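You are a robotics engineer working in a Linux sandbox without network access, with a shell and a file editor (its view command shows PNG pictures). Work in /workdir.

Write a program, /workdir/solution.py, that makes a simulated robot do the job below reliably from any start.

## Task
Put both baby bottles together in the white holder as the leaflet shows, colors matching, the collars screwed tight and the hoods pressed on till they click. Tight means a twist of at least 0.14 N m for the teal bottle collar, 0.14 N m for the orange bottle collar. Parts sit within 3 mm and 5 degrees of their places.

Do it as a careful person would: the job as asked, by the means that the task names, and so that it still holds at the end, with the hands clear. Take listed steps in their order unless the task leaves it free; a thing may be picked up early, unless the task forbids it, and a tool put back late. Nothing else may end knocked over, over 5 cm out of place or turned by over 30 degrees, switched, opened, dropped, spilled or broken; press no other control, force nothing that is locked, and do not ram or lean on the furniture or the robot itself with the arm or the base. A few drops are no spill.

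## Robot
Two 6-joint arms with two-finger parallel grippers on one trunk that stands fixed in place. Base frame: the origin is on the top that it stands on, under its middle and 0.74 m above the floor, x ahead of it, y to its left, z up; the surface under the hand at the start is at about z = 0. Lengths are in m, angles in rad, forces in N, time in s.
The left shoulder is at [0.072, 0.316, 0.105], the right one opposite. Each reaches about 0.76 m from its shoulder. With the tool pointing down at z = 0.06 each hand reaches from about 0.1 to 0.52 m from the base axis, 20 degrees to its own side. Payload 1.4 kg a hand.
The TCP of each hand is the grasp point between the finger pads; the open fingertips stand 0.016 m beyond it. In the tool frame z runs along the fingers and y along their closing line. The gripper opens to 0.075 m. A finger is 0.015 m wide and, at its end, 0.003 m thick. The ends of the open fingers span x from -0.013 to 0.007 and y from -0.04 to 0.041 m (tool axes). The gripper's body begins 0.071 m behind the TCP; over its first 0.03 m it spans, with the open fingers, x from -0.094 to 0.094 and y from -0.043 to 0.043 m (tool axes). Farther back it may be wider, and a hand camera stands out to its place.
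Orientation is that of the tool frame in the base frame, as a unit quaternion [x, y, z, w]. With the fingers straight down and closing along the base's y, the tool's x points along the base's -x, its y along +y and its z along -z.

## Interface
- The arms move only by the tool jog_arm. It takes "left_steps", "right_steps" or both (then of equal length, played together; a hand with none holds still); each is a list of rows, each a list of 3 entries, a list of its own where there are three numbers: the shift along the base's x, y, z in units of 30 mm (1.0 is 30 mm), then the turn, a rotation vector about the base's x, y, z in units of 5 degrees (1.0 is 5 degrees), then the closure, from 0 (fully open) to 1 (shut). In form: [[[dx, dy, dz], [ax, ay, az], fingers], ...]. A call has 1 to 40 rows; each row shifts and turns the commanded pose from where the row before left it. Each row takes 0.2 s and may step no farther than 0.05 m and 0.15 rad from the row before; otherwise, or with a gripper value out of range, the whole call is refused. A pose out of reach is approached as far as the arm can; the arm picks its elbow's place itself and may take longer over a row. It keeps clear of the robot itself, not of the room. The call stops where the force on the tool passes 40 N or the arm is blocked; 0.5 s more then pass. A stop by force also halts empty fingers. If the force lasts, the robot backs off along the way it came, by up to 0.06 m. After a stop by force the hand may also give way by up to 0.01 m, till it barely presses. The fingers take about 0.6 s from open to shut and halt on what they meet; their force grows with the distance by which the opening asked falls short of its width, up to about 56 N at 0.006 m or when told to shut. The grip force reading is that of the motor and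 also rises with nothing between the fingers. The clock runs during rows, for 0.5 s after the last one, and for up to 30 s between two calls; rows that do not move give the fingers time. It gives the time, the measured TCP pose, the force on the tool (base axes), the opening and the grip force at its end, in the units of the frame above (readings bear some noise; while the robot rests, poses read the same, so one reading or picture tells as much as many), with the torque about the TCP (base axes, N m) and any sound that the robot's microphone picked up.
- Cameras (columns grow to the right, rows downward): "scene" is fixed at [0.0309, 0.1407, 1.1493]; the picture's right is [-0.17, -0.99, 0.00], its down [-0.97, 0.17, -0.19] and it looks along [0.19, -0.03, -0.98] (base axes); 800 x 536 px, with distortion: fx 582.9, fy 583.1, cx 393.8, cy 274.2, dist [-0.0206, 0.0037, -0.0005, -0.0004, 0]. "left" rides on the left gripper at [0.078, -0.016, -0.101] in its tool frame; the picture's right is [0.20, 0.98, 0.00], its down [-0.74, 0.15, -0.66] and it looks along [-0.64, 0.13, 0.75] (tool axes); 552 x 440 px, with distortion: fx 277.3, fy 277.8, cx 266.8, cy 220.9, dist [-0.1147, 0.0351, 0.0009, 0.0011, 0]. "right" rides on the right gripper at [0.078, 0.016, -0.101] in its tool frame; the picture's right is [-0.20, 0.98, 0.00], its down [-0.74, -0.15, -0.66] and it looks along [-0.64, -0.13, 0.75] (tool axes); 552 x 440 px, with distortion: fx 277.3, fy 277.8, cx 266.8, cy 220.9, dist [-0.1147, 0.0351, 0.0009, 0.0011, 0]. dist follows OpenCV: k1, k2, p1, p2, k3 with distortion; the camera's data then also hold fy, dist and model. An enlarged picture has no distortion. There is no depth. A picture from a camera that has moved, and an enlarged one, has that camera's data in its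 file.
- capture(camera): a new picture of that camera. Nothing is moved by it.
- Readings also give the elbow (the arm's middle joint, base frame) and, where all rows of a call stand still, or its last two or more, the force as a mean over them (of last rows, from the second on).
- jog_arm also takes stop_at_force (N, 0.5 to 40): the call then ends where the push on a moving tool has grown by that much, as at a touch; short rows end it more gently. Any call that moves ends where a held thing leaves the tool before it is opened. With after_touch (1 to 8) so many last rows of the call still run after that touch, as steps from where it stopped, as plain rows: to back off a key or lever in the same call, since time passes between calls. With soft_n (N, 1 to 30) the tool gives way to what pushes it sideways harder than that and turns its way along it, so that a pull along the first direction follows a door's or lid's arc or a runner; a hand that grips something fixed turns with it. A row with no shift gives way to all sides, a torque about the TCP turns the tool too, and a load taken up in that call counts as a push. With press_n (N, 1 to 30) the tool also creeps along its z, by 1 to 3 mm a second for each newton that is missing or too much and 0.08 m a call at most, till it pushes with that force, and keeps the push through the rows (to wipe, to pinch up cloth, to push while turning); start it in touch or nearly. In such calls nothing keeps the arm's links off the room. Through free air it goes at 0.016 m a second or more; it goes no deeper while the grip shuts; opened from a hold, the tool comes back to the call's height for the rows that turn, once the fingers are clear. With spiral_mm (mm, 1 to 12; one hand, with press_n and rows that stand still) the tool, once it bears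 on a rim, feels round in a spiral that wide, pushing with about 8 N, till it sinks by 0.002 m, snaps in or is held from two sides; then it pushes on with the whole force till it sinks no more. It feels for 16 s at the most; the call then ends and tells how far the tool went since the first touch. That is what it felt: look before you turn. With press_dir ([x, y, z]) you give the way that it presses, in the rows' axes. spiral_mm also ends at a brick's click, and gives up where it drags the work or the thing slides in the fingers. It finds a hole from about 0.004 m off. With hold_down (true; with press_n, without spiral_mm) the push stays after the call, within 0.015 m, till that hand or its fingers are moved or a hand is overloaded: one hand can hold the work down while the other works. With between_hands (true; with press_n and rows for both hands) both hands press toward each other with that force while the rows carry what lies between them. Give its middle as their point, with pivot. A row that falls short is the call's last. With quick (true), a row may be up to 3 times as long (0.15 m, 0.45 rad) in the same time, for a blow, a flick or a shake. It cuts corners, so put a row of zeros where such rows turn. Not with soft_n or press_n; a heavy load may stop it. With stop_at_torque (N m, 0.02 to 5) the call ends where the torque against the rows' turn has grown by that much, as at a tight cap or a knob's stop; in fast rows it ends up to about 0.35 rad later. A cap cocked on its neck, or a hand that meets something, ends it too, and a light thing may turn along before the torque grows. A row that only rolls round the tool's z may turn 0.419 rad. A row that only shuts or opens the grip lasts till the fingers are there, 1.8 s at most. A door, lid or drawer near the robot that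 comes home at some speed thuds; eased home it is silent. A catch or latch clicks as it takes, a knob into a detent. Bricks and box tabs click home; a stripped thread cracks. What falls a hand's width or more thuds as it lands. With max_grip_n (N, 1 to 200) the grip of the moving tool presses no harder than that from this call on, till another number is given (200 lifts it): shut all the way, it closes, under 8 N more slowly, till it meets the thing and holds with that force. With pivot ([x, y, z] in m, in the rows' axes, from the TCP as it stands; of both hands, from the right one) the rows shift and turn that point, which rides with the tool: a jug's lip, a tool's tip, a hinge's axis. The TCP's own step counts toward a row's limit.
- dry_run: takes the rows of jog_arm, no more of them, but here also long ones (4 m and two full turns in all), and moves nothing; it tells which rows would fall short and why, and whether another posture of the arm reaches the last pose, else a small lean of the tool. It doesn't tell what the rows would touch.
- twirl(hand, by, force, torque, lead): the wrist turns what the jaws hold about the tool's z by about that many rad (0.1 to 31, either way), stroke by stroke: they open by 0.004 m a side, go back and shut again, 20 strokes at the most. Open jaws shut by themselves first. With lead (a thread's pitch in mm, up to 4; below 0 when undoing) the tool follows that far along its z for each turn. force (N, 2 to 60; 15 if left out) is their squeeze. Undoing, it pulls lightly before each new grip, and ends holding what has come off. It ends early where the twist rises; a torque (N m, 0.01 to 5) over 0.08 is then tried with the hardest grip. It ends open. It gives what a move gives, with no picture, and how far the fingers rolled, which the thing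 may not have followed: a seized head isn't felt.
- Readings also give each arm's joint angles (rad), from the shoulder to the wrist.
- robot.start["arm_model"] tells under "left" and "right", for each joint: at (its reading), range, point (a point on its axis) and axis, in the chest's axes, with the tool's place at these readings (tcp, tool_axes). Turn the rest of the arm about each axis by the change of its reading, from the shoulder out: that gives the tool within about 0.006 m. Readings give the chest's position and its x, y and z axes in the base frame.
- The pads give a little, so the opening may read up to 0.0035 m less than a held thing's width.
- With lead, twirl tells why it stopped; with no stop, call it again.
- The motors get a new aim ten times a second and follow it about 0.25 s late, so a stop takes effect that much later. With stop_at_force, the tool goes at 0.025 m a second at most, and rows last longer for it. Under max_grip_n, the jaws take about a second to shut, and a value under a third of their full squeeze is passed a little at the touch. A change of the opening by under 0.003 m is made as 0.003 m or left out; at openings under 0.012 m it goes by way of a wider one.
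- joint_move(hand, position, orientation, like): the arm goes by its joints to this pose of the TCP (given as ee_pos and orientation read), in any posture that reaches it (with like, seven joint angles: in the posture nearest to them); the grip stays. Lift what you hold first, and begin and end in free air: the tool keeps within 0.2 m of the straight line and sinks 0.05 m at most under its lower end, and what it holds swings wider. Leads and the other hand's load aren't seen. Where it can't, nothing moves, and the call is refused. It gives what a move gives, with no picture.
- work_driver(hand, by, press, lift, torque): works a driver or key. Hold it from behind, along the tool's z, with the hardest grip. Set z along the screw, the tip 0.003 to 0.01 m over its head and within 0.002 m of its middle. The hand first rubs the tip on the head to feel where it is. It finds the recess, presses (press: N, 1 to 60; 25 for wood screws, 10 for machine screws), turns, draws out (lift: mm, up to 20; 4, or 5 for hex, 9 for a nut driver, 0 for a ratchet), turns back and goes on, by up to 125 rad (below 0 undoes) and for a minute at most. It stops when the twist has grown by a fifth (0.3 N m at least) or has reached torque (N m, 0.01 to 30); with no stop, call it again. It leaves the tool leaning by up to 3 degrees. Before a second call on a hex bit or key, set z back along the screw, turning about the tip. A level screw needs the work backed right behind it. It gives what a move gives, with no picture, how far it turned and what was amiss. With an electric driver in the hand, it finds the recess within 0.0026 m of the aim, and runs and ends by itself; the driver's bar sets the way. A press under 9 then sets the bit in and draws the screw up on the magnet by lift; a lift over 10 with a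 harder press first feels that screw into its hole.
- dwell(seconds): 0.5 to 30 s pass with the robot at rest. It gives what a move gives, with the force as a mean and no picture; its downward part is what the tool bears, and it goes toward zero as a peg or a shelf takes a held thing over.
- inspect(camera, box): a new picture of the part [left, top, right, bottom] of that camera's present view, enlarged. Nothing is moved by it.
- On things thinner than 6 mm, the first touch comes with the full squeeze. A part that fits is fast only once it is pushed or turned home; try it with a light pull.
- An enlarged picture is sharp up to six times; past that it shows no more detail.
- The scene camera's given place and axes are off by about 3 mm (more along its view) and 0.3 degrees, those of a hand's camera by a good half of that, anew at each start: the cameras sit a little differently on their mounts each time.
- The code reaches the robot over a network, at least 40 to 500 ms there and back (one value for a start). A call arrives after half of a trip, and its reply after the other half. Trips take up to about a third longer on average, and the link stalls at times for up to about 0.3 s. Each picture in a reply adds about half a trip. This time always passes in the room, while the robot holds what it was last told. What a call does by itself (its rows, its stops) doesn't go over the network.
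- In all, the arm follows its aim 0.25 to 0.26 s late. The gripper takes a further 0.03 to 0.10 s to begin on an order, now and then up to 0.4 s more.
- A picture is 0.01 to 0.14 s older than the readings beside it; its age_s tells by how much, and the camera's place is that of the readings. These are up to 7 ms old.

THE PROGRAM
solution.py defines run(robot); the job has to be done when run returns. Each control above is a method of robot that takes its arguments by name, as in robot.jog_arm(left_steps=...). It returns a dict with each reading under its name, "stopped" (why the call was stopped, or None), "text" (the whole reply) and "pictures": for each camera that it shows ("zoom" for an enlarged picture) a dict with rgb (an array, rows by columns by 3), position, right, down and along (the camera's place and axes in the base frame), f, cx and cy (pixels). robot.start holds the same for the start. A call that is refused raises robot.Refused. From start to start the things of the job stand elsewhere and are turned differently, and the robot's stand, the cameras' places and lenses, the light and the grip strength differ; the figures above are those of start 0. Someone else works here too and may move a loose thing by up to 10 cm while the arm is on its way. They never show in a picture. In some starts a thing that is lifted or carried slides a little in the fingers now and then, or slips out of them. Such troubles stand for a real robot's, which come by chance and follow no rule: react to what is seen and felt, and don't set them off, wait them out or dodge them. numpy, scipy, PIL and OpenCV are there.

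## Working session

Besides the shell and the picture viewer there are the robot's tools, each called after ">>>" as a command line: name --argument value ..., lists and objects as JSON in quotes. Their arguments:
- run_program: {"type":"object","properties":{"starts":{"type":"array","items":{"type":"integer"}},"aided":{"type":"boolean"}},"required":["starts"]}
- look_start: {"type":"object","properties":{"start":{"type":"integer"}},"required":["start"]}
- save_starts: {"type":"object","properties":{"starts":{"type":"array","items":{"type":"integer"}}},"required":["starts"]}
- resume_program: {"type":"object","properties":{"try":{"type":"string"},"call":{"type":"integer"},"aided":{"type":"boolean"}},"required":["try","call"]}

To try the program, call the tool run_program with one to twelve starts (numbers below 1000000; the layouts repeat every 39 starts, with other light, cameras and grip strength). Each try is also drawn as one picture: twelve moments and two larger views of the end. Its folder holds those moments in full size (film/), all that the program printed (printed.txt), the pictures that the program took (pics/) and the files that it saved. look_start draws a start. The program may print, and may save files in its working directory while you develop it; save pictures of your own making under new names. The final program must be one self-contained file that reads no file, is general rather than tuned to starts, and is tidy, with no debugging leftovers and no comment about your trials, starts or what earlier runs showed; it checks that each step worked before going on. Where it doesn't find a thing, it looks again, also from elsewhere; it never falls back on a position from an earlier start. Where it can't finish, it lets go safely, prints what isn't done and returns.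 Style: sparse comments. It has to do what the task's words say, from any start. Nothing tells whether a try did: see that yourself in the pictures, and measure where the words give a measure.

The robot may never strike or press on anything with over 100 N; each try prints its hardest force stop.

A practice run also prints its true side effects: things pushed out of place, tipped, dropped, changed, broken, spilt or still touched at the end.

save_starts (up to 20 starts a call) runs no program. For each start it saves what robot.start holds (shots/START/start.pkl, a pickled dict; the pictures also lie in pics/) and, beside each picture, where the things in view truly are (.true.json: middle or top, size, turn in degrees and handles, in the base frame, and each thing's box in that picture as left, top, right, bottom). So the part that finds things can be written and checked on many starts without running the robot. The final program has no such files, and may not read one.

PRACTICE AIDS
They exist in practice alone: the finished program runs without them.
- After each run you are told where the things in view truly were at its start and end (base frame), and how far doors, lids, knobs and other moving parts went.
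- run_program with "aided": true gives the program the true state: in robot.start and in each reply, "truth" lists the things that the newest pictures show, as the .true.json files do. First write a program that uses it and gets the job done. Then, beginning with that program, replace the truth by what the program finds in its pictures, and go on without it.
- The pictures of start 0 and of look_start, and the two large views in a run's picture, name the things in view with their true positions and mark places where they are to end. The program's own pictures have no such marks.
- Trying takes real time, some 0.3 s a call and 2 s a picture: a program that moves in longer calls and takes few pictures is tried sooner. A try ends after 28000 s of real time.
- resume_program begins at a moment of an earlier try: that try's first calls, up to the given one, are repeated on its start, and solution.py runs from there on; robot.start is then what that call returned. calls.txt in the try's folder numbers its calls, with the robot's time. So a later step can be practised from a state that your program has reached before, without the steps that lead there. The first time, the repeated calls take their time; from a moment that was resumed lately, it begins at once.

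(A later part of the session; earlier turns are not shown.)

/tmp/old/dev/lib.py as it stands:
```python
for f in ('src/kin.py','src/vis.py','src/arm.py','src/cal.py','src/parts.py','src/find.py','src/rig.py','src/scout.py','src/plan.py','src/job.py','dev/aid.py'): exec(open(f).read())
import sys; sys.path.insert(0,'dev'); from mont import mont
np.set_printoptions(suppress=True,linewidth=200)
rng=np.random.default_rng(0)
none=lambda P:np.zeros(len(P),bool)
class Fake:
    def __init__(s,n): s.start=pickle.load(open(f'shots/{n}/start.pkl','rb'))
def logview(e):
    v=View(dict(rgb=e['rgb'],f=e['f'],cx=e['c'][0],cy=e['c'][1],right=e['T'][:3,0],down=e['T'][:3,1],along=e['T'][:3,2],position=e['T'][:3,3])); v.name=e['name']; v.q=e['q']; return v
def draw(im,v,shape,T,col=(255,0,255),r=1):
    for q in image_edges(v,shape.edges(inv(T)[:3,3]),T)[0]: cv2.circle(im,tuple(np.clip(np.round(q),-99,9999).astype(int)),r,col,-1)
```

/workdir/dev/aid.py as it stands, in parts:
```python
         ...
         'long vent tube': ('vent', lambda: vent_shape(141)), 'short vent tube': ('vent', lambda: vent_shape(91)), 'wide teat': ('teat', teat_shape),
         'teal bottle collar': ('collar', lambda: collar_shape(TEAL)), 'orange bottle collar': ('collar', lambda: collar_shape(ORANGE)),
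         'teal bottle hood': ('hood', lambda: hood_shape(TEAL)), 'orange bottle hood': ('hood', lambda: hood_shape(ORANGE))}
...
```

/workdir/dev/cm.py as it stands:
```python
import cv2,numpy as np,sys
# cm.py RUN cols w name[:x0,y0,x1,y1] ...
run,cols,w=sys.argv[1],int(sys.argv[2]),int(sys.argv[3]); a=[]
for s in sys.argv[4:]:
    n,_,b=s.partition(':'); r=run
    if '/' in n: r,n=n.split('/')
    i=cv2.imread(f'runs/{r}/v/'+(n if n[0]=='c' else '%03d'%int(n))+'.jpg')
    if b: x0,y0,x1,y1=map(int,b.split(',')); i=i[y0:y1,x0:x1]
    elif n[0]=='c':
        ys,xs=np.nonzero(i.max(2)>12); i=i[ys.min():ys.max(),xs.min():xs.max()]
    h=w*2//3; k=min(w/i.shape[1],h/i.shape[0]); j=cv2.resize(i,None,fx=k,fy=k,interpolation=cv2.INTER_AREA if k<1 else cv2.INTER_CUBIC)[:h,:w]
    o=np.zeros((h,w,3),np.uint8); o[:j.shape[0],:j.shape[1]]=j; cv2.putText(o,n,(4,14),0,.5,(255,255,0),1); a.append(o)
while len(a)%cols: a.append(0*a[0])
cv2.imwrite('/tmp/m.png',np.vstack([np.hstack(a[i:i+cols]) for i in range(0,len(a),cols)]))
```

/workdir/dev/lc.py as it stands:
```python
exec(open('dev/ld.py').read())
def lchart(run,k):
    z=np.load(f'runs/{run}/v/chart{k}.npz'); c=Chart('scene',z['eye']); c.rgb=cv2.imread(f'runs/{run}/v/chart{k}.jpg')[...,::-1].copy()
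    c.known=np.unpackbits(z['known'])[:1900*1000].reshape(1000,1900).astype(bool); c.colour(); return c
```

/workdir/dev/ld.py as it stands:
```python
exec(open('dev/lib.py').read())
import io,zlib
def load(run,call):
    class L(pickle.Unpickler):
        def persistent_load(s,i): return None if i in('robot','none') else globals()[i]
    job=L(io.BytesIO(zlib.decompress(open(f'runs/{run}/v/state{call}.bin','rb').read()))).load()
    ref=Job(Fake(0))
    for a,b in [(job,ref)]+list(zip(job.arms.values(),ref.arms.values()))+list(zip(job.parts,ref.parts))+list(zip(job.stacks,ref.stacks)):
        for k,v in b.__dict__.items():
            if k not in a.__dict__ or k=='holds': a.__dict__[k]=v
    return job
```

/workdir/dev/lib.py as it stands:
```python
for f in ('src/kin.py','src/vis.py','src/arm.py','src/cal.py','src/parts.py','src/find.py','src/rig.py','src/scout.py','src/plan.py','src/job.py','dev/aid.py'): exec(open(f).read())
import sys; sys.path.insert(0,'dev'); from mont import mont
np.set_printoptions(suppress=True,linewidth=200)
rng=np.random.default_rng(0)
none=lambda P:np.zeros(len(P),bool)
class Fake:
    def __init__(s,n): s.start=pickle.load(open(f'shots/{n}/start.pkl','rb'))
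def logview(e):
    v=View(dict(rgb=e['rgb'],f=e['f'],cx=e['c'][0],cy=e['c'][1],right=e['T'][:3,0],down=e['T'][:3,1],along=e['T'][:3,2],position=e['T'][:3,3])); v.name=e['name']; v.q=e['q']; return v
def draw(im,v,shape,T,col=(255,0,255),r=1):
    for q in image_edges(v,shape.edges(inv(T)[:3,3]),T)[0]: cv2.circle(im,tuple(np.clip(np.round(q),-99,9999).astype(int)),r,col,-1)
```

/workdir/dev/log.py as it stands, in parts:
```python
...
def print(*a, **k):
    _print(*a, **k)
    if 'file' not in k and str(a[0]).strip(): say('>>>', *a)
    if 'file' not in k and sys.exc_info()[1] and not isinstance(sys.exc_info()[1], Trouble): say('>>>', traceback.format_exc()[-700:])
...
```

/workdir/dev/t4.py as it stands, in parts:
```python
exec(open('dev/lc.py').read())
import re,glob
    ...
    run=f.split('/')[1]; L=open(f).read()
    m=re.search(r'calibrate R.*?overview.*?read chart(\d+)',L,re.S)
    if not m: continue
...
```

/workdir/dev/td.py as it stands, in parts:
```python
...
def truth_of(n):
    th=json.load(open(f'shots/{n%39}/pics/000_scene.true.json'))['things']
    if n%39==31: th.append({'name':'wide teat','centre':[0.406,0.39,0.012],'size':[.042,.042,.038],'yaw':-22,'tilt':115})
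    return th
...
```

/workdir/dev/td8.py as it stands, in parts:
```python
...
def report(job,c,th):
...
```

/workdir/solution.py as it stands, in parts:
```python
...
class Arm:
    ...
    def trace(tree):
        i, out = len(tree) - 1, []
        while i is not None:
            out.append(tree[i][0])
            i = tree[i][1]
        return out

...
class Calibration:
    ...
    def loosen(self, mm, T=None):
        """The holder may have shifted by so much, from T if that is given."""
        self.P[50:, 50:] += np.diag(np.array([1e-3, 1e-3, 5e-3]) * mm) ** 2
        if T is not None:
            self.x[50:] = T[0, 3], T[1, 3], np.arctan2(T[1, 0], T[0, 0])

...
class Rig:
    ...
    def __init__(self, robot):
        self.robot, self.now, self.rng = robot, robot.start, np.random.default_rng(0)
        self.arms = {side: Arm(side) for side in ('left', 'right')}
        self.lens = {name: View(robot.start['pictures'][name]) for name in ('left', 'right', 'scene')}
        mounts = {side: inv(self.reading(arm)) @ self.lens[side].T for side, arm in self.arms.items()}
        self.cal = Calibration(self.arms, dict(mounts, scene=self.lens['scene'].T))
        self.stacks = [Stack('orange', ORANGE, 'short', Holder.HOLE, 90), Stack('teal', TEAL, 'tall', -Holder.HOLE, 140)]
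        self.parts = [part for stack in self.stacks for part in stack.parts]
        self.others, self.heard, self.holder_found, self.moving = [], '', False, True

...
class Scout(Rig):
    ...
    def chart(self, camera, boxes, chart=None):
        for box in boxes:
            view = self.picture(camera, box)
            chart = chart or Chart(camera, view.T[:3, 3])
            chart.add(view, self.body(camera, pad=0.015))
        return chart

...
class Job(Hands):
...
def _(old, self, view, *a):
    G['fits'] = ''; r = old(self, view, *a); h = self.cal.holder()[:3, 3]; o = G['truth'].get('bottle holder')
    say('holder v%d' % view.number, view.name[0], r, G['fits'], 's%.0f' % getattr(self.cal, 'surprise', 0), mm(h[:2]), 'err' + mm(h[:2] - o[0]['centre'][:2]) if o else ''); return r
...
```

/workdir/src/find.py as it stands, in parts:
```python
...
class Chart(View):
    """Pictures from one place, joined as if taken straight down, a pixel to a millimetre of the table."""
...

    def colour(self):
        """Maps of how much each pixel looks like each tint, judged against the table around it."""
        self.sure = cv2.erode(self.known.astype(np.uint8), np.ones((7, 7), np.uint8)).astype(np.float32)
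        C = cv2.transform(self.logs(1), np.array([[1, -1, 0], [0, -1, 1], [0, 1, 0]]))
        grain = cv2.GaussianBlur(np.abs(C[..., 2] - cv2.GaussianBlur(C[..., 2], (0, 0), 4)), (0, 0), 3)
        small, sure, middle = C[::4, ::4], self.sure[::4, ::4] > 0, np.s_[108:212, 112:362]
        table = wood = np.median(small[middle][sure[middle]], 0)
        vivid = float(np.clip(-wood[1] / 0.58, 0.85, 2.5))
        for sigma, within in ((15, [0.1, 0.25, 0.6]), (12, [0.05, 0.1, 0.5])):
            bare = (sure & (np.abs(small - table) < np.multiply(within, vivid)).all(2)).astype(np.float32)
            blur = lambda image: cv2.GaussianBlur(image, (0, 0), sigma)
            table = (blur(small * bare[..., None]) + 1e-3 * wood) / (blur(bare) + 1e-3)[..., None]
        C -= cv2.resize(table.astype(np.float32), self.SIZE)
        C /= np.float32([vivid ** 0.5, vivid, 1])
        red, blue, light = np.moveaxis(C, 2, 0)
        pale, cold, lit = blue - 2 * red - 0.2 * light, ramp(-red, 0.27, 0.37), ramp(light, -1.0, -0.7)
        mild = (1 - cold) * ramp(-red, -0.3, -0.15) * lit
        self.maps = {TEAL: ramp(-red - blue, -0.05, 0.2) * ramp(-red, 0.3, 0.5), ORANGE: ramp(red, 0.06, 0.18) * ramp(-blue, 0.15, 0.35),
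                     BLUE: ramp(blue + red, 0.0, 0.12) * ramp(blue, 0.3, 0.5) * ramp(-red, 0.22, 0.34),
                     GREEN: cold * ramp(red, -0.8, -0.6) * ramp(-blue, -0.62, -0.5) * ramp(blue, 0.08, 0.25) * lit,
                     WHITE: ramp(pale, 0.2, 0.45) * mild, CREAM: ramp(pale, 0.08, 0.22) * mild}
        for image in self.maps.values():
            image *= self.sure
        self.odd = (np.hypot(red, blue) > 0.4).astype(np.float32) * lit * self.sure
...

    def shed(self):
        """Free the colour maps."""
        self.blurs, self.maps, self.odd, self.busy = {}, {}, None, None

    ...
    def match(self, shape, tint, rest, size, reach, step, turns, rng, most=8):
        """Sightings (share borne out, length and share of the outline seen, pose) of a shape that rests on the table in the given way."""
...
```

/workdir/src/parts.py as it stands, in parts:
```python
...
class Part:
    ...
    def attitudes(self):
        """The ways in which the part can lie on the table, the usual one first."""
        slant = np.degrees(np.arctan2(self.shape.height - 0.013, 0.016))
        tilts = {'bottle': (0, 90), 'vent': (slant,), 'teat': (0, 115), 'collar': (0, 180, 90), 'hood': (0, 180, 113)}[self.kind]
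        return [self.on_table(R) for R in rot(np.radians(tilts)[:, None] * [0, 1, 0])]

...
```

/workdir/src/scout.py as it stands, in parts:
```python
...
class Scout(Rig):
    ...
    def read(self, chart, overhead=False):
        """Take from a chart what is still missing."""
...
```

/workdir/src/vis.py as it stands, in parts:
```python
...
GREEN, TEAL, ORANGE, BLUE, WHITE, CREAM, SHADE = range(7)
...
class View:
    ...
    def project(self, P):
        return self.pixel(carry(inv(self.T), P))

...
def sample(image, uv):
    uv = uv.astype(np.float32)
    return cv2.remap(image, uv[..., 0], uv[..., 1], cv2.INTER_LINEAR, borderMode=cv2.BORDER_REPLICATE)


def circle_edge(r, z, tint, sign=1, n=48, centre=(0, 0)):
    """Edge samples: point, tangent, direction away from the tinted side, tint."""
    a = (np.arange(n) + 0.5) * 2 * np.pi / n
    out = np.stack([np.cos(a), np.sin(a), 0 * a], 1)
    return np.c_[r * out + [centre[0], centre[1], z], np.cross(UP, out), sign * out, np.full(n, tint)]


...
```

```bash
cd /workdir && grep -n "read chart\| + \|peer" runs/036_start112/trace.txt | cut -c1-330 | head -60; python dev/cm.py 036_start112 2 780 chart3 chart19
```

```text
4:  12   18   read chart1 6s l0.88 h1.00 s0.73 others 13 missing: ['short bottle', 'short vent', 'teat', 'orange collar', 'orange hood', 'tall bottle', 'tall vent', 'teat', 'teal collar', 'teal hood'] guess: []
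24:  73  163   read chart2 15s h1.00 l0.84 s0.59 others 10 missing: ['short vent', 'orange hood', 'tall bottle', 'tall vent'] guess: ['short bottle(535,-716)', 'short bottle(406,348)', 'short bottle(513,-713)', 'short vent(268,-612)', 'teat(-31,335)', 'teat(-21,347)', 'teat(526,-698)', 'tall bottle(514,-714)', 'tall bottle(405,3
25:  73  163    + short bottle (237,203,45) t0 err(4,-1,0) T0
26:  73  163    + teat (434,48,19) t0 err(4,0,-0) T0
27:  73  163    + orange collar (412,-23,10) t0 err(132,349,-0) T0
28:  73  163    + teat (87,99,19) t0 err(5,-1,-0) T0
29:  73  163    + teal collar (73,-108,10) t0 err(4,-1,-0) T0
30:  73  163    + teal hood (309,-233,24) t0 err(3,-1,-0) T0
31:  82  193   read chart3 9s h1.00 l0.84 s0.59 others 10 missing: ['short vent', 'orange hood', 'tall bottle', 'tall vent'] guess: ['short vent(268,-612)', 'tall bottle(540,-715)', 'tall bottle(514,-714)', 'tall bottle(405,347)', 'tall bottle(405,209)', 'tall bottle(651,-710)', 'tall bottle(323,145)', 'orange hood(286,-372)', '
32:  84  210  peer (323,145,0)
33:  87  218   read chart4 6s h1.00 l0.84 s0.93 others 10 missing: ['short vent', 'orange hood', 'tall vent'] guess: []
34:  87  218    + tall bottle (324,145,71) t1 err(5,-1,1) T0
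35:  87  218  peer (299,355,0)
36:  90  228   read chart5 3s h1.00 l0.84 s0.93 others 9 missing: ['orange hood'] guess: ['orange hood(728,362)']
37:  90  228    + short vent (335,359,14) t78 err(4,1,1) T79
38:  90  228    + tall vent (556,259,13) t83 err(6,1,0) T83
40:  91  228  peer (286,-372,0)
41:  95  240   read chart6 1s h1.00 l0.84 s0.93 others 9 missing: ['orange hood'] guess: ['orange hood(282,-372)']
43:  96  240  peer (728,362,0)
44: 100  250   read chart7 0s h1.00 l0.84 s0.93 others 9 missing: ['orange hood'] guess: []
45: 100  250  peer (80,-550,0)
46: 104  261   read chart8 0s h1.00 l0.84 s0.93 others 9 missing: ['orange hood'] guess: []
47: 104  261  peer (80,-330,0)
48: 104  261  peer (80,110,0)
49: 108  275   read chart9 0s h1.00 l0.84 s0.93 others 9 missing: ['orange hood'] guess: []
50: 108  275  peer (80,-110,0)
51: 112  291   read chart10 0s h1.00 l0.84 s0.93 others 9 missing: ['orange hood'] guess: []
52: 112  291  peer (80,330,0)
53: 116  304   read chart11 0s h1.00 l0.84 s0.93 others 9 missing: ['orange hood'] guess: []
54: 116  304  peer (300,110,0)
55: 119  312   read chart12 0s h1.00 l0.84 s0.93 others 9 missing: ['orange hood'] guess: []
56: 119  312  peer (300,-110,0)
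57: 123  322   read chart13 0s h1.00 l0.84 s0.93 others 9 missing: ['orange hood'] guess: []
58: 123  322  peer (520,110,0)
59: 127  333   read chart14 0s h1.00 l0.84 s0.93 others 9 missing: ['orange hood'] guess: []
60: 127  333  peer (520,-110,0)
61: 131  343   read chart15 0s h1.00 l0.84 s0.93 others 9 missing: ['orange hood'] guess: []
62: 131  343  peer (520,-770,0)
63: 135  349   read chart16 0s h1.00 l0.84 s0.93 others 9 missing: ['orange hood'] guess: []
64: 135  349  peer (520,-330,0)
65: 138  354   read chart17 0s h1.00 l0.84 s0.93 others 9 missing: ['orange hood'] guess: []
66: 138  354  peer (300,-330,0)
67: 141  359   read chart18 0s h1.00 l0.84 s0.93 others 9 missing: ['orange hood'] guess: ['orange hood(279,-378)']
208: 411  736   read chart19 1s h1.00 l0.84 s0.93 others 9 missing: [] guess: []
209: 411  736    + orange collar (404,-26,10) t180 err(124,346,-0) T0
247: 511  950   read chart20 1s h1.00 l0.84 s0.93 others 9 missing: ['orange collar'] guess: ['orange collar(412,-23)']
248: 518  964   read chart21 1s h1.00 l0.84 s0.93 others 9 missing: ['orange collar'] guess: ['orange collar(412,-23)']
249: 520  973  peer (412,-23,0)
250: 523  979   read chart22 1s h1.00 l0.84 s0.93 others 9 missing: ['orange collar'] guess: ['orange collar(403,-33)']
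252: 524  979  peer (80,-550,0)
253: 527  987   read chart23 0s h1.00 l0.84 s0.93 others 9 missing: ['orange collar'] guess: []
254: 527  987  peer (80,-330,0)
255: 527  987  peer (80,110,0)
256: 531  998   read chart24 0s h1.00 l0.84 s0.93 others 9 missing: ['orange collar'] guess: []
257: 531  998  peer (80,-110,0)
258: 535 1010   read chart25 0s h1.00 l0.84 s0.93 others 9 missing: ['orange collar'] guess: ['orange collar(392,-44)']
260: 536 1010  peer (80,330,0)
261: 540 1021   read chart26 0s h1.00 l0.84 s0.93 others 9 missing: ['orange collar'] guess: []
262: 540 1021  peer (300,110,0)
263: 544 1032   read chart27 0s h1.00 l0.84 s0.93 others 9 missing: ['orange collar'] guess: ['orange collar(387,-5)']
```

View /tmp/m.png

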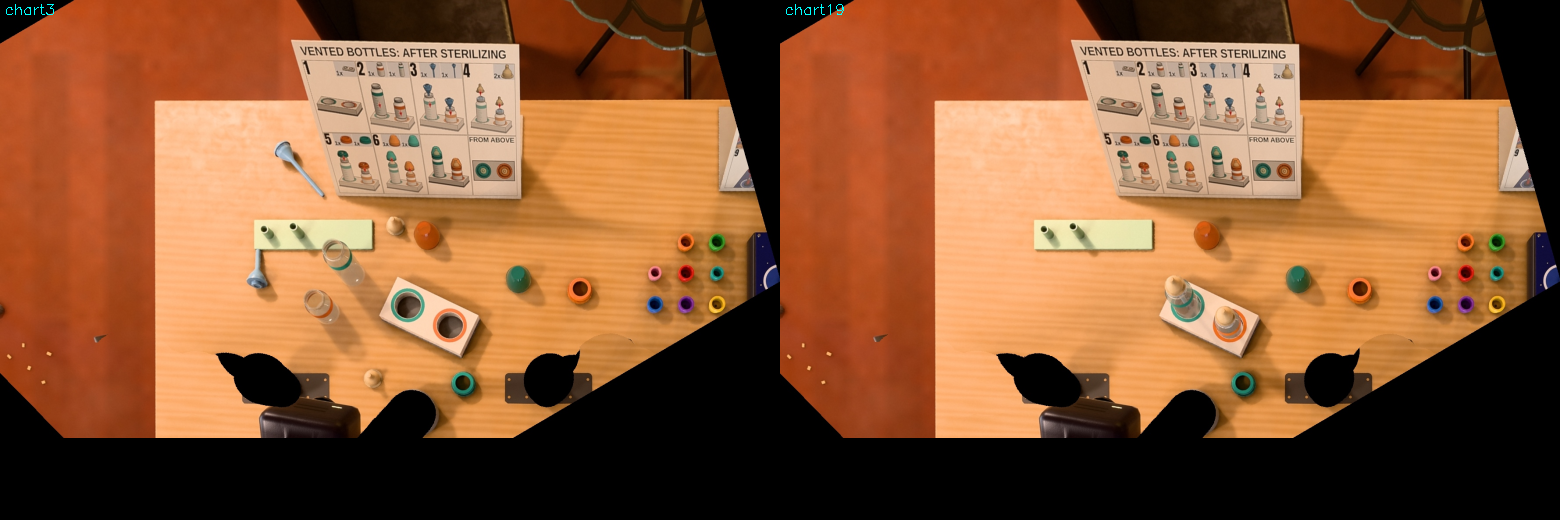

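```bash
cd /workdir && cat dev/lc.py; cat dev/td8.py | head -40; cat > /tmp/x.py <<'E'
exec(open('dev/ld.py').read()); exec(open('dev/lc.py').read())
job=load('036_start112',388)
for k in (2,19,6,22):
    ch=lchart('036_start112',k); ch.colour()
    for name in ('orange collar','orange hood'):
        p=next(p for p in job.parts if p.name==name)
        for a,rest in enumerate(p.attitudes()):
            for share,length,seen,T in ch.match(p.shape,p.tint,rest,2000*p.shape.radius,18,3,np.radians(range(0,360,15)),rng):
                if share>.5 and T[1,3]>-.45: print(k,name,a,'%.2f %.0f %.2f'%(share,length,seen),(T[:2,3]*1000).round(),'worth %.0f'%(length*(share-.5)))
    if k==2:
        ims=[]
        for c in ([.404,-.025,.02],[.28,-.372,.01]):
            u,v=ch.project(np.array(c)).astype(int); s=np.s_[v-50:v+50,u-50:u+50]
            ims+= [ch.rgb[s],np.repeat((ch.maps[ORANGE][s]*255).astype(np.uint8)[...,None],3,2)]
        cv2.imwrite('/tmp/m.png',cv2.resize(np.hstack(ims),None,fx=3.5,fy=3.5)[...,::-1])
E
OMP_NUM_THREADS=1 python /tmp/x.py
```

```text
exec(open('dev/ld.py').read())
def lchart(run,k):
    z=np.load(f'runs/{run}/v/chart{k}.npz'); c=Chart('scene',z['eye']); c.rgb=cv2.imread(f'runs/{run}/v/chart{k}.jpg')[...,::-1].copy()
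    c.known=np.unpackbits(z['known'])[:1900*1000].reshape(1000,1900).astype(bool); c.colour(); return c
exec(open('dev/td.py').read().split("if __name__")[0])
NAMES={'tall bottle':'tall baby bottle','short bottle':'short baby bottle','tall vent':'long vent tube','short vent':'short vent tube','teat':'wide teat'}
tname=lambda p:NAMES.get(p.name) or p.name.replace(' ',' bottle ')
def report(job,c,th):
    s=' '.join('%s%.2f'%(k[0],v) for k,v in job.shares.items())+' pegs%d cl%d'%(len(job.pegs),len(job.others))
    def err(name,T,h):
        mid=carry(T,[0,0,h/2]); o=min([o for o in th if o['name']==name],key=lambda o:np.linalg.norm(o['centre']-mid))
        return 1000*np.linalg.norm(o['centre']-mid),abs(min(o['tilt'],180-o['tilt'])-np.degrees(np.arccos(abs(T[2,2]).clip(0,1)))) if T[2,2]>-.9 else 180
    for p in job.parts:
        nm=p.name[0]+p.kind[:2]
        if p.T is None:
            vis=min(c.known[tuple(np.clip(c.project(carry(truthT(o),p.outline())).astype(int),0,[1899,999]).T[::-1])].mean() for o in th if o['name']==tname(p))
            g=[err(tname(p),x.T,p.shape.height) for x in job.guesses if x.name==p.name]
            s+=' %s:%s'%(nm,'MISS' if vis>.85 else 'hid')+''.join('?(%.0f,%.0f)'%e for e in g)
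        else:
            d,a=err(tname(p),p.T,p.shape.height)
            if d>18 or a>15: s+=' %s!BAD(%.0f,%.0f)'%(nm,d,a)
    return s
if __name__=='__main__':
  for n in map(int,sys.argv[1:]):
    t0=time.time(); job,c=chart(n); job.calibrated=True; job.read(c,True); print(n,report(job,c,truth_of(n)),'%.0fs'%(time.time()-t0),flush=True)
    for b in job.others:
        P=carry(b.T,np.array([[x,y,0] for x,y in((-1,-1),(-1,1),(1,1),(1,-1))])*b.half); cv2.polylines(c.rgb,[c.project(P*[1,1,0]).astype(np.int32)],True,(255,0,255),2)
    for p in job.parts:
        if p.T is not None: draw(c.rgb,c,p.shape,inv(c.T)@p.T,(0,255,255))
    cv2.imwrite('/tmp/d%d.png'%n,cv2.resize(c.rgb[150:,50:1850],None,fx=.5,fy=.5,interpolation=cv2.INTER_AREA)[...,::-1])Traceback (most recent call last):
  File "/tmp/x.py", line 2, in <module>
    job=load('036_start112',388)
  File "<string>", line 6, in load
FileNotFoundError: [Errno 2] No such file or directory: 'runs/036_start112/v/state388.bin'
```

```bash
cd /workdir && sed -i "s/,388)/,383)/; s/; ch.colour()//" /tmp/x.py && OMP_NUM_THREADS=1 python /tmp/x.py; cat dev/td.py | head -30; ls shots | wc -l
```

```text
2 orange collar 0 0.75 121 1.00 [412. -23.] worth 30
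2 orange collar 1 0.95 81 1.00 [404. -26.] worth 36
2 orange collar 1 0.65 67 1.00 [ 284. -371.] worth 10
2 orange collar 1 0.55 81 1.00 [250. 216.] worth 4
2 orange collar 2 0.72 63 1.00 [400. -28.] worth 14
2 orange collar 2 0.63 61 1.00 [ 262. -377.] worth 8
2 orange hood 0 0.96 74 1.00 [408. -25.] worth 34
2 orange hood 0 0.68 70 1.00 [ 285. -371.] worth 12
2 orange hood 1 0.94 73 1.00 [396. -31.] worth 32
2 orange hood 1 0.68 71 1.00 [ 274. -370.] worth 13
2 orange hood 2 0.93 76 1.00 [391. -35.] worth 33
2 orange hood 2 0.62 74 1.00 [ 267. -369.] worth 9
19 orange collar 0 0.74 121 1.00 [412. -22.] worth 29
19 orange collar 1 0.95 81 1.00 [404. -26.] worth 36
19 orange collar 1 0.67 67 1.00 [ 284. -371.] worth 12
19 orange collar 2 0.70 63 1.00 [401. -29.] worth 13
19 orange collar 2 0.65 61 1.00 [ 262. -378.] worth 9
19 orange collar 2 0.52 90 1.00 [193. -85.] worth 2
19 orange hood 0 0.96 74 1.00 [408. -25.] worth 34
19 orange hood 0 0.70 70 1.00 [ 286. -371.] worth 14
19 orange hood 1 0.94 73 1.00 [396. -31.] worth 33
19 orange hood 1 0.70 71 1.00 [ 274. -370.] worth 14
19 orange hood 2 0.93 76 1.00 [391. -34.] worth 33
19 orange hood 2 0.63 74 1.00 [ 267. -369.] worth 10
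19 orange hood 2 0.52 75 1.00 [185. -76.] worth 2
6 orange collar 0 0.60 77 1.00 [ 282. -372.] worth 8
6 orange collar 1 0.70 86 1.00 [ 277. -369.] worth 17
6 orange collar 2 0.77 74 1.00 [ 275. -367.] worth 20
6 orange hood 0 0.53 82 1.00 [ 282. -371.] worth 3
22 orange collar 0 0.74 122 1.00 [409. -21.] worth 29
22 orange collar 1 0.85 79 1.00 [403. -29.] worth 28
22 orange collar 2 0.78 74 1.00 [403. -33.] worth 21
22 orange hood 0 0.96 82 1.00 [407. -25.] worth 38
22 orange hood 1 0.80 87 1.00 [397. -37.] worth 26
22 orange hood 2 0.94 84 1.00 [394. -42.] worth 37
exec(open('dev/lib.py').read())
import json,os
def armballs(job,grow=0.02):
    out=[]
    for a in job.arms.values():
        C,r=a.balls(job.joints(a)); out.append(np.c_[C,r+grow])
    return np.vstack(out)
def truth_of(n):
    th=json.load(open(f'shots/{n%39}/pics/000_scene.true.json'))['things']
    if n%39==31: th.append({'name':'wide teat','centre':[0.406,0.39,0.012],'size':[.042,.042,.038],'yaw':-22,'tilt':115})
    return th
def chart(n):
    if n<39:
        job=Job(Fake(n)); v=job.lens['scene']; c=Chart('scene',v.T[:3,3]); c.add(v,armballs(job))
    else:
        L=pickle.load(open(f'tiles/{n}.pkl','rb')); job=Job(Fake(n%39)); c=Chart('scene',L[0]['T'][:3,3])
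        for e in L: c.add(logview(e),e['balls']+[0,0,0,.02])
    c.colour(); return job,c
if __name__=='__main__':
    ims=[]
    for n in map(int,sys.argv[1:]):
        job,c=chart(n); m=c.maps
        im=sum(m[t][...,None]*np.array(col) for t,col in((TEAL,(0,160,160)),(ORANGE,(255,110,0)),(BLUE,(0,0,255)),(GREEN,(0,200,0)),(WHITE,(110,110,110)),(CREAM,(130,0,60))))
        ims.append(cv2.resize(np.hstack([c.rgb[100:,50:1850],np.clip(im,0,255).astype(np.uint8)[100:,50:1850]]),None,fx=.5,fy=.5,interpolation=cv2.INTER_AREA))
    cv2.imwrite('/tmp/m.png',np.vstack(ims)[...,::-1])
39
```

View /tmp/m.png

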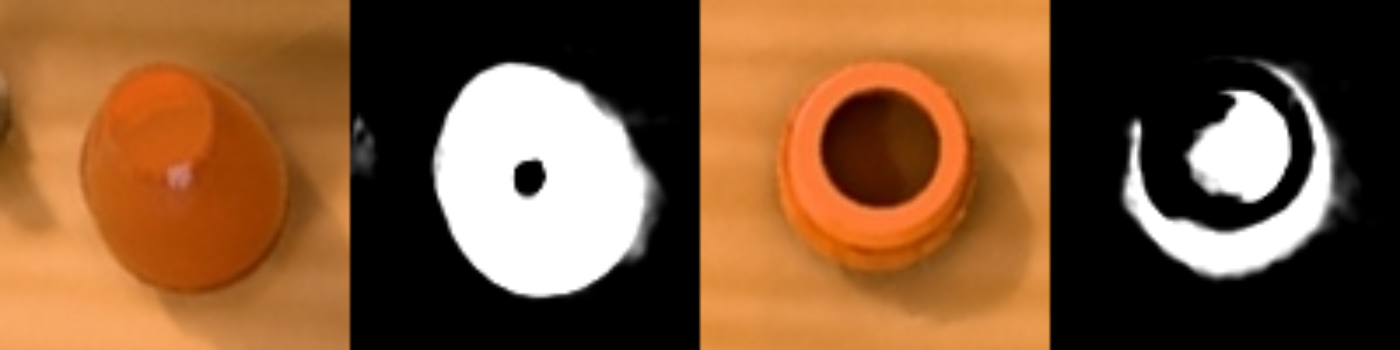

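```bash
cd /workdir && cat > dev/tc.py <<'E'
# first overviews of past runs: python dev/tc.py PART OF  (prints what is wrong)
exec(open('dev/td8.py').read().split("if __name__")[0]); exec(open('dev/lc.py').read().split('\n',1)[1])
import glob,re
def cases():
    out={}
    for run in sorted(glob.glob('runs/0*_start*')):
        if not os.path.exists(run+'/v/chart2.npz') or 'STATE = ' in open(run+'/solution.py').read(): continue
        T=open(run+'/trace.txt').read(); T=T[T.find('calibrate R'):]; T=re.split('peer|plan ',T)[0]
        ks=re.findall(r'read chart(\d+)',T)
        if ks: out[int(run.split('start')[1])]=(run[5:],int(ks[-1]))
    return sorted(out.items())
def prepared(n,run,k):
    job=Job(Fake(n%39)); c=lchart(run,k); th=truth_of(n); job.calibrated=True
    h=next(o for o in th if o['name']=='bottle holder'); job.try_holder=lambda cam,T,plain:(job.cal.loosen(1,T),setattr(job,'holder_found',True),True)[-1]
    job.tool=lambda arm:np.eye(4)
    return job,c,th
if 'tc.py' in sys.argv[0]:
    only=[int(a) for a in sys.argv[3:]]
    for n,(run,k) in cases()[int(sys.argv[1])::int(sys.argv[2])]:
        if only and n not in only: continue
        job,c,th=prepared(n,run,k); job.read(c,True); print(n,report(job,c,th),flush=True)
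E
cat > tcall <<'E'
#!/bin/sh
cd /workdir; export OMP_NUM_THREADS=1
python dev/tc.py 0 2 "$@" > /tmp/c0 2>&1 & python dev/tc.py 1 2 "$@" > /tmp/c1 2>&1; wait; cat /tmp/c0 /tmp/c1 | sort -n | sed 's/ pegs. cl[0-9]*//' | cut -c1-170
E
chmod +x tcall; time ./tcall | tee /tmp/base.txt
```

```text
                                        ^
                                        ^
    exec(open('dev/td.py').read().split("
    exec(open('dev/td.py').read().split("
    exec(open('dev/td8.py').read().split("if __name__")[0]); exec(open('dev/lc.py').read().split('\n',1)[1])
    exec(open('dev/td8.py').read().split("if __name__")[0]); exec(open('dev/lc.py').read().split('\n',1)[1])
    ~~~~^^^^^^^^^^^^^^^^^^^^^^^^^^^^^^^^^^^^^^^^^^^^^^^^^^^
    ~~~~^^^^^^^^^^^^^^^^^^^^^^^^^^^^^^^^^^^^^^^^^^^^^^^^^^^
  File "/workdir/dev/tc.py", line 2, in <module>
  File "/workdir/dev/tc.py", line 2, in <module>
  File "<string>", line 1
  File "<string>", line 1
SyntaxError: unterminated string literal (detected at line 1)
SyntaxError: unterminated string literal (detected at line 1)
Traceback (most recent call last):
Traceback (most recent call last):
real	0m0.092s
user	0m0.073s
sys	0m0.030s
```

```bash
cd /workdir && sed -i "s|exec(open('dev/td8.py').read().split(\"if __name__\")\[0\])|exec(open('dev/td8.py').read().split('\\\\nif __name__')[0])|" dev/tc.py && head -3 dev/tc.py && time ./tcall | tee /tmp/base.txt
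```

```text
# first overviews of past runs: python dev/tc.py PART OF  (prints what is wrong)
exec(open('dev/td8.py').read().split('\nif __name__')[0]); exec(open('dev/lc.py').read().split('\n',1)[1])
import glob,re
39 l0.94 h1.00 s0.90 sbo:MISS?(1049,0)?(1085,90)?(996,90)?(11,0)
43 l0.93 h1.00 s0.94 sbo:MISS?(970,0)?(996,90)?(6,0)
58 l0.89 h1.00 s0.89 oho:MISS?(5,0)
78 l0.80 h1.00 s0.89
79 l0.95 h1.00 s0.87
80 l0.66 h1.00 s0.88 oho:hid
81 l0.91 h1.00 s0.92 sve:hid?(678,1) oco:hid?(404,90) tbo:hid?(475,90)
83 l0.99 h1.00 s0.85 sve!BAD(305,0) oho:MISS?(5,0) tve:MISS?(748,0)
84 l0.95 h1.00 s0.93 tho:hid
85 l0.90 h1.00 s0.84
86 l0.99 h1.00 s0.93 sbo:MISS?(5,0)
87 l0.88 h1.00 s0.93
88 h1.00 oco:hid oho:hid?(14,67) tte!BAD(365,65) tco:MISS?(589,90)
89 l0.94 h1.00 s0.88 sve:hid?(979,1) tbo:hid?(1090,0) tve:MISS?(7,2)
90 l0.93 h1.00 s0.94 sbo:hid?(900,0)?(842,0)?(869,90)?(989,90)?(7,0)
91 l0.86 h1.00 s0.93 tbo:hid tho:hid
95 l0.93 h1.00 s0.92 sve:hid?(992,1) tte:MISS?(3,0)?(17,65) tbo:hid?(2,0) tte:MISS?(3,0)?(17,65)
96 h1.00 s0.90 sbo:MISS?(771,90)?(2,0) oco:hid tbo:MISS?(460,90)?(31,0)
97 l0.90 h1.00 s0.86 tte:MISS?(967,13)?(967,52)?(7,13)
98 h1.00 s0.89 sbo:hid?(760,0)?(755,90)?(389,90) tte:hid?(497,65)?(143,0)?(146,65) oco:hid?(477,180) tbo:hid?(681,90) tte:hid?(497,65)?(143,0)?(146,65)
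99 l0.82 h1.00 s0.90
100 l0.92 h1.00 s0.90 tve:hid?(694,0)?(974,0)
101 h1.00 s0.80 sve:MISS?(955,1) oho:MISS?(5,0) tve:MISS?(1,0) tte:MISS?(369,65)?(7,0)
102 l0.98 h1.00 s0.95
103 l0.93 h1.00 s0.93 tte:hid?(896,0)
104 l0.96 h1.00 s0.95 sbo:MISS?(965,90)?(1291,90)?(29,90)
105 l0.94 h1.00 s0.87
106 l0.60 h1.00 s0.80 tte:MISS
107 l0.96 h1.00 s0.89
108 l0.92 h1.00 s0.91 oco:MISS?(280,90)?(3,0) oho:hid
109 l0.85 h1.00 s0.95 sbo:MISS?(8,0) tte!BAD(165,65)
110 l0.98 h1.00 s0.84 sve!BAD(336,4) tve:MISS?(38,0)?(38,0)?(294,0) tte:hid?(988,65)?(972,65)?(904,65)?(2,0)
111 l0.94 h1.00 s0.89 sbo:MISS?(14,0) sve:MISS?(969,0)?(3,0)
112 l0.83 h1.00 s0.58 sve:MISS?(930,1)?(4,1) oco!BAD(374,0) oho:MISS?(366,0) tbo:MISS?(161,90)?(162,90)?(896,90)?(897,90)?(4,0) tve:MISS
113 h1.00 s0.81 sve:hid?(58,1) tco:hid?(471,90)?(402,90)
114 s0.86 tte:MISS?(128,0)?(347,65)?(11,0)
115 l0.92 h1.00 s0.79
real	6m42.207s
user	12m58.602s
sys	0m1.739s
```

```bash
cd /workdir && for r in runs/*_start83 runs/*_start110 runs/*_start109 runs/*_start88; do echo $r; grep " + " $r/trace.txt | grep -E "err\((-?[0-9]{2,3},|-?[0-9]+,-?[0-9]{2,3},)" | cut -c1-100; done; echo; for r in runs/02[6-9]_* runs/03*; do grep -H " + " $r/trace.txt | grep -E "err\((-?([2-9][0-9]|[0-9]{3}),|-?[0-9]+,-?([2-9][0-9]|[0-9]{3}),)" | cut -c6-120; done; cat src/plan.py
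```

```text
runs/026_start83
runs/033_start110
runs/033_start109
  64  143    + teat (252,330,19) t0 err(-154,-60,7) T115
runs/027_start88
runs/029_start88
runs/030_start88
  90  187    + short bottle (339,399,45) t0 err(9,-10,-0) T0
  90  187    + tall bottle (205,303,71) t0 err(10,-13,1) T0
  90  187    + teal hood (410,142,21) t0 err(15,-15,-3) T0

030_start79/trace.txt: 331  525    + teat (266,-727,12) t115 err(79,-533,-106) T0
030_start79/trace.txt: 374  591    + teat (259,-720,19) t0 err(72,-526,-99) T0
033_start104/trace.txt:  65  128    + teat (268,418,19) t0 err(90,-162,0) T0
033_start109/trace.txt:  64  143    + teat (252,330,19) t0 err(-154,-60,7) T115
036_start112/trace.txt:  73  163    + orange collar (412,-23,10) t0 err(132,349,-0) T0
036_start112/trace.txt: 411  736    + orange collar (404,-26,10) t180 err(124,346,-0) T0
036_start112/trace.txt: 657 1291    + orange collar (394,-15,27) t90 err(114,357,17) T0


HEADINGS = np.radians(np.arange(0, 360, 10))
SPINS = placed(0, 0, HEADINGS)


class Seat:
    """Where a part is to go, how high above that it is lined up, and what it goes onto."""

    def __init__(self, T, rise, under=()):
        self.T, self.rise, self.under = T, rise, list(under)


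class Plan:
    """A hold on a part, an arm, the tool's lean from the part's axis and, if the part has to be set down on the way, where."""

    def __init__(self, score, hold=None, arm=None, lean=0.0, relay=None):
        self.score, self.hold, self.arm, self.lean, self.relay = score, hold, arm, lean, relay


class Planner(Scout):
    """Chooses grips. Scores below zero mean no way, those of one and more a comfortable way."""

    def ease(self, arm, T, rise, blocks, opening, daring=0.0):
        """Scores of tool poses T (..., 4, 4) that are reached from straight above."""
        Q, free = arm.solve(np.stack([lifted(T.reshape(-1, 4, 4), z) for z in np.linspace(0, rise, 4)], 1))
        free = np.where(np.abs(np.diff(Q, axis=1)).max((1, 2)) < 1.0, free.min(1), -1)
        score = np.full(len(free), -1.0)
        if (ok := (free > 0.04) & (T[..., 2, 2].ravel() < 0.1)).any():
            clear = clearance(arm, Q[ok].reshape(-1, 6), blocks + [self.partner(arm).parked], None, opening, None, 3).reshape(-1, 4).min(1)
            clear = np.maximum(clear, 0.3 * (clear + daring))
            score[ok] = np.where(clear > 0.001, np.minimum(clear / 0.012, 1) * np.minimum(free[ok] / 0.25, 1) ** 0.5
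                                 + 0.1 * np.minimum(free[ok], 0.6) + 2 * np.minimum(clear, 0.03), -1)
        return score.reshape(T.shape[:-2]) * arm.trust(T)

    def ways_to_take(self, arm, part, lean, T=None):
        """Scores and tool poses for gripping the part where it is or, more coarsely, at poses T of one attitude."""
        coarse = T is not None
        T = T if coarse else part.T
        first = T.reshape(-1, 4, 4)[0]
        rolls = np.array([0]) if coarse else np.arange(-5, 6) * 0.15
        upright = abs(first[2, 2]) > 0.8
        tools = T[..., None, :, :] @ part.grasp(HEADINGS[::4 if coarse else 1] if upright else np.pi * (lean < 0) + rolls, lean)
        if part.hold.aside and not part.hold.skew and not -0.2 < lean < 0.6:
            return -np.ones(tools.shape[:-2]), tools
        true = tools if coarse else lifted(tools, -self.afloat(part))
        score = self.ease(arm, true, part.headroom(first), self.blocks([part]), part.span, part.daring)
        return score * (1 if upright else 1 - 0.6 * np.abs(rolls)), tools

    def ways_to_put(self, arm, part, seat, grip):
        """Scores and part poses for seating the part with the tool at grip in its frame."""
        poses = seat.T @ SPINS
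        rise = max(seat.rise, part.headroom(seat.T))
        return self.ease(arm, poses @ grip, rise, self.blocks([part, *seat.under]), part.span), poses

    def sight(self, part, lean):
        """How well the hand's camera sees a part held at that lean meet its place."""
        if part.kind == 'bottle':
            return np.interp(lean, [0.4, 0.55 if part.level > 0.1 else 0.9, 1.0], [1, 0.9, 0.3])
        return 1 - 0.1 * abs(lean - 0.6)

    def grips(self, part, hold, score, leans):
        part.use(hold)
        found = [Plan(score(arm, lean), hold, arm, lean) for arm in self.arms.values() for lean in np.radians(leans)]
        return sorted((g for g in found if g.score > 0), key=lambda g: -g.score)

    def plan(self, part, seat):
        """The best plan; where there is none, the hand may come closer to things than it should."""
        for part.daring in (0.0, 0.007, 0.012):
            if (plan := self.best_plan(part, seat)).arm:
                break
        return plan

    def best_plan(self, part, seat):
        take = lambda arm, lean: self.ways_to_take(arm, part, lean)[0].max()
        put = lambda arm, lean: self.ways_to_put(arm, part, seat, part.grasp(0.0, lean))[0].max() * self.sight(part, lean)
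        leans = np.arange(-60, 91, 10) if part.T[2, 2] > 0.8 else np.arange(-140, 141, 10)
        takes, puts = self.grips(part, part.holds[0], take, leans), self.grips(part, part.holds[0], put, np.arange(0, 91, 10))
        plans = [Plan(0)] + [Plan(min(a.score, b.score) + 0.1 * (a.score + b.score), a.hold, a.arm, a.lean)
                             for a in takes for b in puts if (a.arm, a.lean) == (b.arm, b.lean)]
        for hold in part.holds:
            if max(p.score for p in plans) < hold.merit - 0.05 and puts:
                plans += self.relays(part, self.grips(part, hold, take, leans), puts)
        part.use(part.holds[0])
        return max(plans, key=lambda p: p.score)

    def free_spots(self, part, R):
        """Poses on the table, well clear of all else, for the part turned about the vertical from R."""
        spots = self.rng.uniform([0.12, -0.5, 0], [0.45, 0.5, 2 * np.pi], (600, 3))
        T = placed(*spots.T) @ part.on_table(R)
        P = part.balls()[:, :3] @ np.swapaxes(T[:, :3, :3], 1, 2) + T[:, None, :3, 3]
        clear = np.min([b.distance(P).min(1) for b in self.blocks([part]) + FIXTURES], 0)
        return T[(clear > 0.03) & self.table.bare(P).all(1)][:120]

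    def relays(self, part, takes, puts):
        """Plans that set the part down where a better grip can be had."""
        plans = []

        def there(g):
            part.use(g.hold)
            return np.minimum(g.score, self.ways_to_take(g.arm, part, g.lean, T)[0].max(1))

        for R in [R for R in part.rests() if R[2, 2] > 0.8 or part.T[2, 2] < 0.8]:
            T, upright = self.free_spots(part, R), R[2, 2] > 0.8
            if len(T) == 0 or not takes:
                continue
            second = np.max([there(g) for g in puts if (0.3 < g.lean < 0.75 if upright else g.lean > 0.8)] or [-np.ones(len(T))], 0)
            far = np.linalg.norm(T[:, :3, 3] - self.cal.holder()[:3, 3], axis=1)
            for g in takes[:10]:
                score = np.minimum(there(g), second) * g.hold.merit * (0.9 - 0.1 * far)
                plans.append(Plan(score.max(), g.hold, g.arm, g.lean, T[np.argmax(score)]))
        return plans

    def circling(self, arm, part, T, lean, skip):
        """Joint readings of grips all round the part at T, which of them are free, and the trust in them."""
        tools = T @ part.grasp(np.radians(np.arange(0, 360, 5)), lean)
        Q, free = arm.solve(tools)
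        free = free > 0.06
        if free.any():
            free[free] = clearance(arm, Q[free], self.blocks(skip) + [self.partner(arm).parked], None, 0.075) > 0.005
        return Q, free, arm.trust(tools)

    def sweep(self, stack, collar, T):
        """Arm, lean and falling headings of the best stroke round the collar."""
        options = []
        for arm in self.arms.values():
            for lean in np.radians([0, 5, 10, 15, 20, 30, 40]):
                Q, free, trust = self.circling(arm, collar, T, lean, stack.members)
                linked = np.tile(free & np.roll(free, -1) & (np.abs(np.roll(Q, -1, 0) - Q).max(1) < 0.25), 2)
                length, first = max((np.argmin(linked[i:i + len(Q)]), i) for i in range(len(Q)))
                spare = max(length - 32, 0) // 2
                headings = np.radians(5 * (first + np.arange(length - spare, spare - 1, -1)))
                options.append((min(length, 26) * (1 - abs(lean - 0.2)) * trust[(first + length // 2) % len(Q)] ** 0.5, arm, lean, headings))
        score, *best = max(options, key=lambda o: o[0])
        if score < 0.5:
            raise Trouble(f'no room to turn the {collar.name}')
        return best

    def stiffest(self, stack, hood):
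        """Arm, lean and heading of the grip that loads the soft wrist least when it pushes the hood down."""
        options = []
        for arm in self.arms.values():
            for lean in np.radians(np.arange(0, 45, 5)):
                Q, free, trust = self.circling(arm, hood, hood.T, lean, stack.members)
                strain = np.linalg.norm(arm.levers(Q)[:, 3:], axis=1) + 0.1 * np.maximum(0.2 - arm.freedom(Q), 0)
                strain -= 0.02 * np.log(trust)
                options += [(strain[i], arm, lean, np.radians(5 * i)) for i in np.flatnonzero(free)]
        if not options:
            raise Trouble(f'no room to press the {hood.name}')
        return min(options, key=lambda o: o[0])[1:]grep: runs/028_start3/trace.txt: No such file or directory
```

```bash
cd /workdir && cat > /tmp/x.py <<'E'
src=open('dev/tc.py').read(); exec(src)
s=open('src/find.py').read(); s=s[s.index('    def colour'):s.index('    def shed')].replace("        pale, cold","        self.rb=(red,blue,light,vivid)\n        pale, cold")
exec('class X:\n'+s); Chart.colour=X.colour
ims=[]
for n,(run,k) in cases():
    c=lchart(run,k); th=truth_of(n); o=[o for o in th if o['name']=='orange bottle collar']
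    if not o: continue
    p=np.array(o[0]['centre'])+[.003,0,.01]; u,v=c.project(p).astype(int); w=np.s_[v-40:v+40,u-40:u+40]
    uv=c.project(circle_edge(.0205,p[2],0,centre=p[:2])[:,:3])[None]
    print(n,'vivid %.2f'%c.rb[3],[np.median(sample(np.ascontiguousarray(m),uv)).round(2).item() for m in c.rb[:3]],'map %.2f'%sample(c.maps[ORANGE],uv).mean(),end=' | ')
    ims.append(np.vstack([c.rgb[w],np.repeat((c.maps[ORANGE][w]*255).astype(np.uint8)[...,None],3,2)]))
ims+=[ims[0]*0]*(-len(ims)%12)
cv2.imwrite('/tmp/m.png',cv2.resize(np.vstack([np.hstack(ims[i:i+12]) for i in range(0,len(ims),12)]),None,fx=1.5,fy=1.5)[...,::-1])
E
OMP_NUM_THREADS=1 python /tmp/x.py
```

```text
39 vivid 1.27 [0.25, -0.41999998688697815, -0.09000000357627869] map 0.64 | 43 vivid 1.11 [0.09000000357627869, -0.11999999731779099, -1.5099999904632568] map 0.26 | 58 vivid 1.12 [0.27000001072883606, -0.46000000834465027, -0.029999999329447746] map 0.79 | 78 vivid 1.04 [0.30000001192092896, -0.5199999809265137, -0.47999998927116394] map 0.71 | 79 vivid 0.96 [0.33000001311302185, -0.9300000071525574, -0.05999999865889549] map 1.00 | 80 vivid 1.13 [0.30000001192092896, -0.7699999809265137, -0.09000000357627869] map 1.00 | 81 vivid 0.85 [-0.009999999776482582, 0.029999999329447746, -0.8299999833106995] map 0.16 | 83 vivid 1.43 [0.2199999988079071, -0.27000001072883606, -0.15000000596046448] map 0.46 | 84 vivid 1.07 [0.3100000023841858, -0.8299999833106995, -0.07999999821186066] map 0.93 | 85 vivid 1.41 [0.25, -0.41999998688697815, -0.019999999552965164] map 0.69 | 86 vivid 1.31 [0.2800000011920929, -0.25, -0.5199999809265137] map 0.50 | 87 vivid 1.06 [0.3100000023841858, -0.7400000095367432, -0.07999999821186066] map 0.99 | 88 vivid 1.02 [-0.3199999928474426, 0.6399999856948853, -2.3299999237060547] map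 0.00 | 89 vivid 1.16 [0.25999999046325684, -0.1599999964237213, -0.18000000715255737] map 0.28 | 90 vivid 1.20 [0.27000001072883606, -0.6600000262260437, -0.029999999329447746] map 0.95 | 91 vivid 1.14 [0.2800000011920929, -0.6700000166893005, -0.1899999976158142] map 0.96 | 95 vivid 0.95 [0.3199999928474426, -0.5400000214576721, 0.009999999776482582] map 0.88 | 96 vivid 1.07 [0.09000000357627869, -0.10000000149011612, -0.36000001430511475] map 0.38 | 97 vivid 0.85 [0.3100000023841858, -0.33000001311302185, -0.12999999523162842] map 0.58 | 98 vivid 0.87 [-0.25999999046325684, 0.550000011920929, -2.4000000953674316] map 0.00 | 99 vivid 0.85 [0.3400000035762787, -1.0199999809265137, -0.07000000029802322] map 0.99 | 100 vivid 1.01 [0.3199999928474426, -0.9700000286102295, -0.07999999821186066] map 1.00 | 101 vivid 1.44 [0.23000000417232513, -0.2800000011920929, -0.25999999046325684] map 0.39 | 102 vivid 1.24 [0.25, -0.33000001311302185, -0.3400000035762787] map 0.46 | 103 vivid 1.17 [0.2800000011920929, -0.4399999976158142, -0.05000000074505806] map 0.73 | 104 vivid 1.26 [0.23000000417232513, -0.3100000023841858, -0.3499999940395355] map 0.38 | 105 vivid 1.09 [0.3100000023841858, -0.8600000143051147, -0.03999999910593033] map 1.00 | 106 vivid 0.92 [0.3199999928474426, -0.5400000214576721, -0.1899999976158142] map 0.72 | 107 vivid 1.16 [0.30000001192092896, -0.4699999988079071, -0.2800000011920929] map 0.76 | 108 vivid 1.00 [0.25, -0.17000000178813934, -0.15000000596046448] map 0.26 | 109 vivid 1.10 [0.23999999463558197, -0.30000001192092896, -0.25] map 0.50 | 110 vivid 1.09 [0.27000001072883606, -0.6600000262260437, -0.019999999552965164] map 0.92 | 111 vivid 1.14 [0.3100000023841858, -0.8799999952316284, -0.07999999821186066] map 1.00 | 112 vivid 0.92 [0.27000001072883606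, -0.07999999821186066, -0.17000000178813934] map 0.04 | 113 vivid 1.10 [0.25, -0.41999998688697815, -0.10999999940395355] map 0.71 | 114 vivid 1.22 [0.2800000011920929, -0.7300000190734863, -0.03999999910593033] map 0.98 | 115 vivid 1.02 [0.3700000047683716, -0.949999988079071, -0.28999999165534973] map 1.00 | 
```

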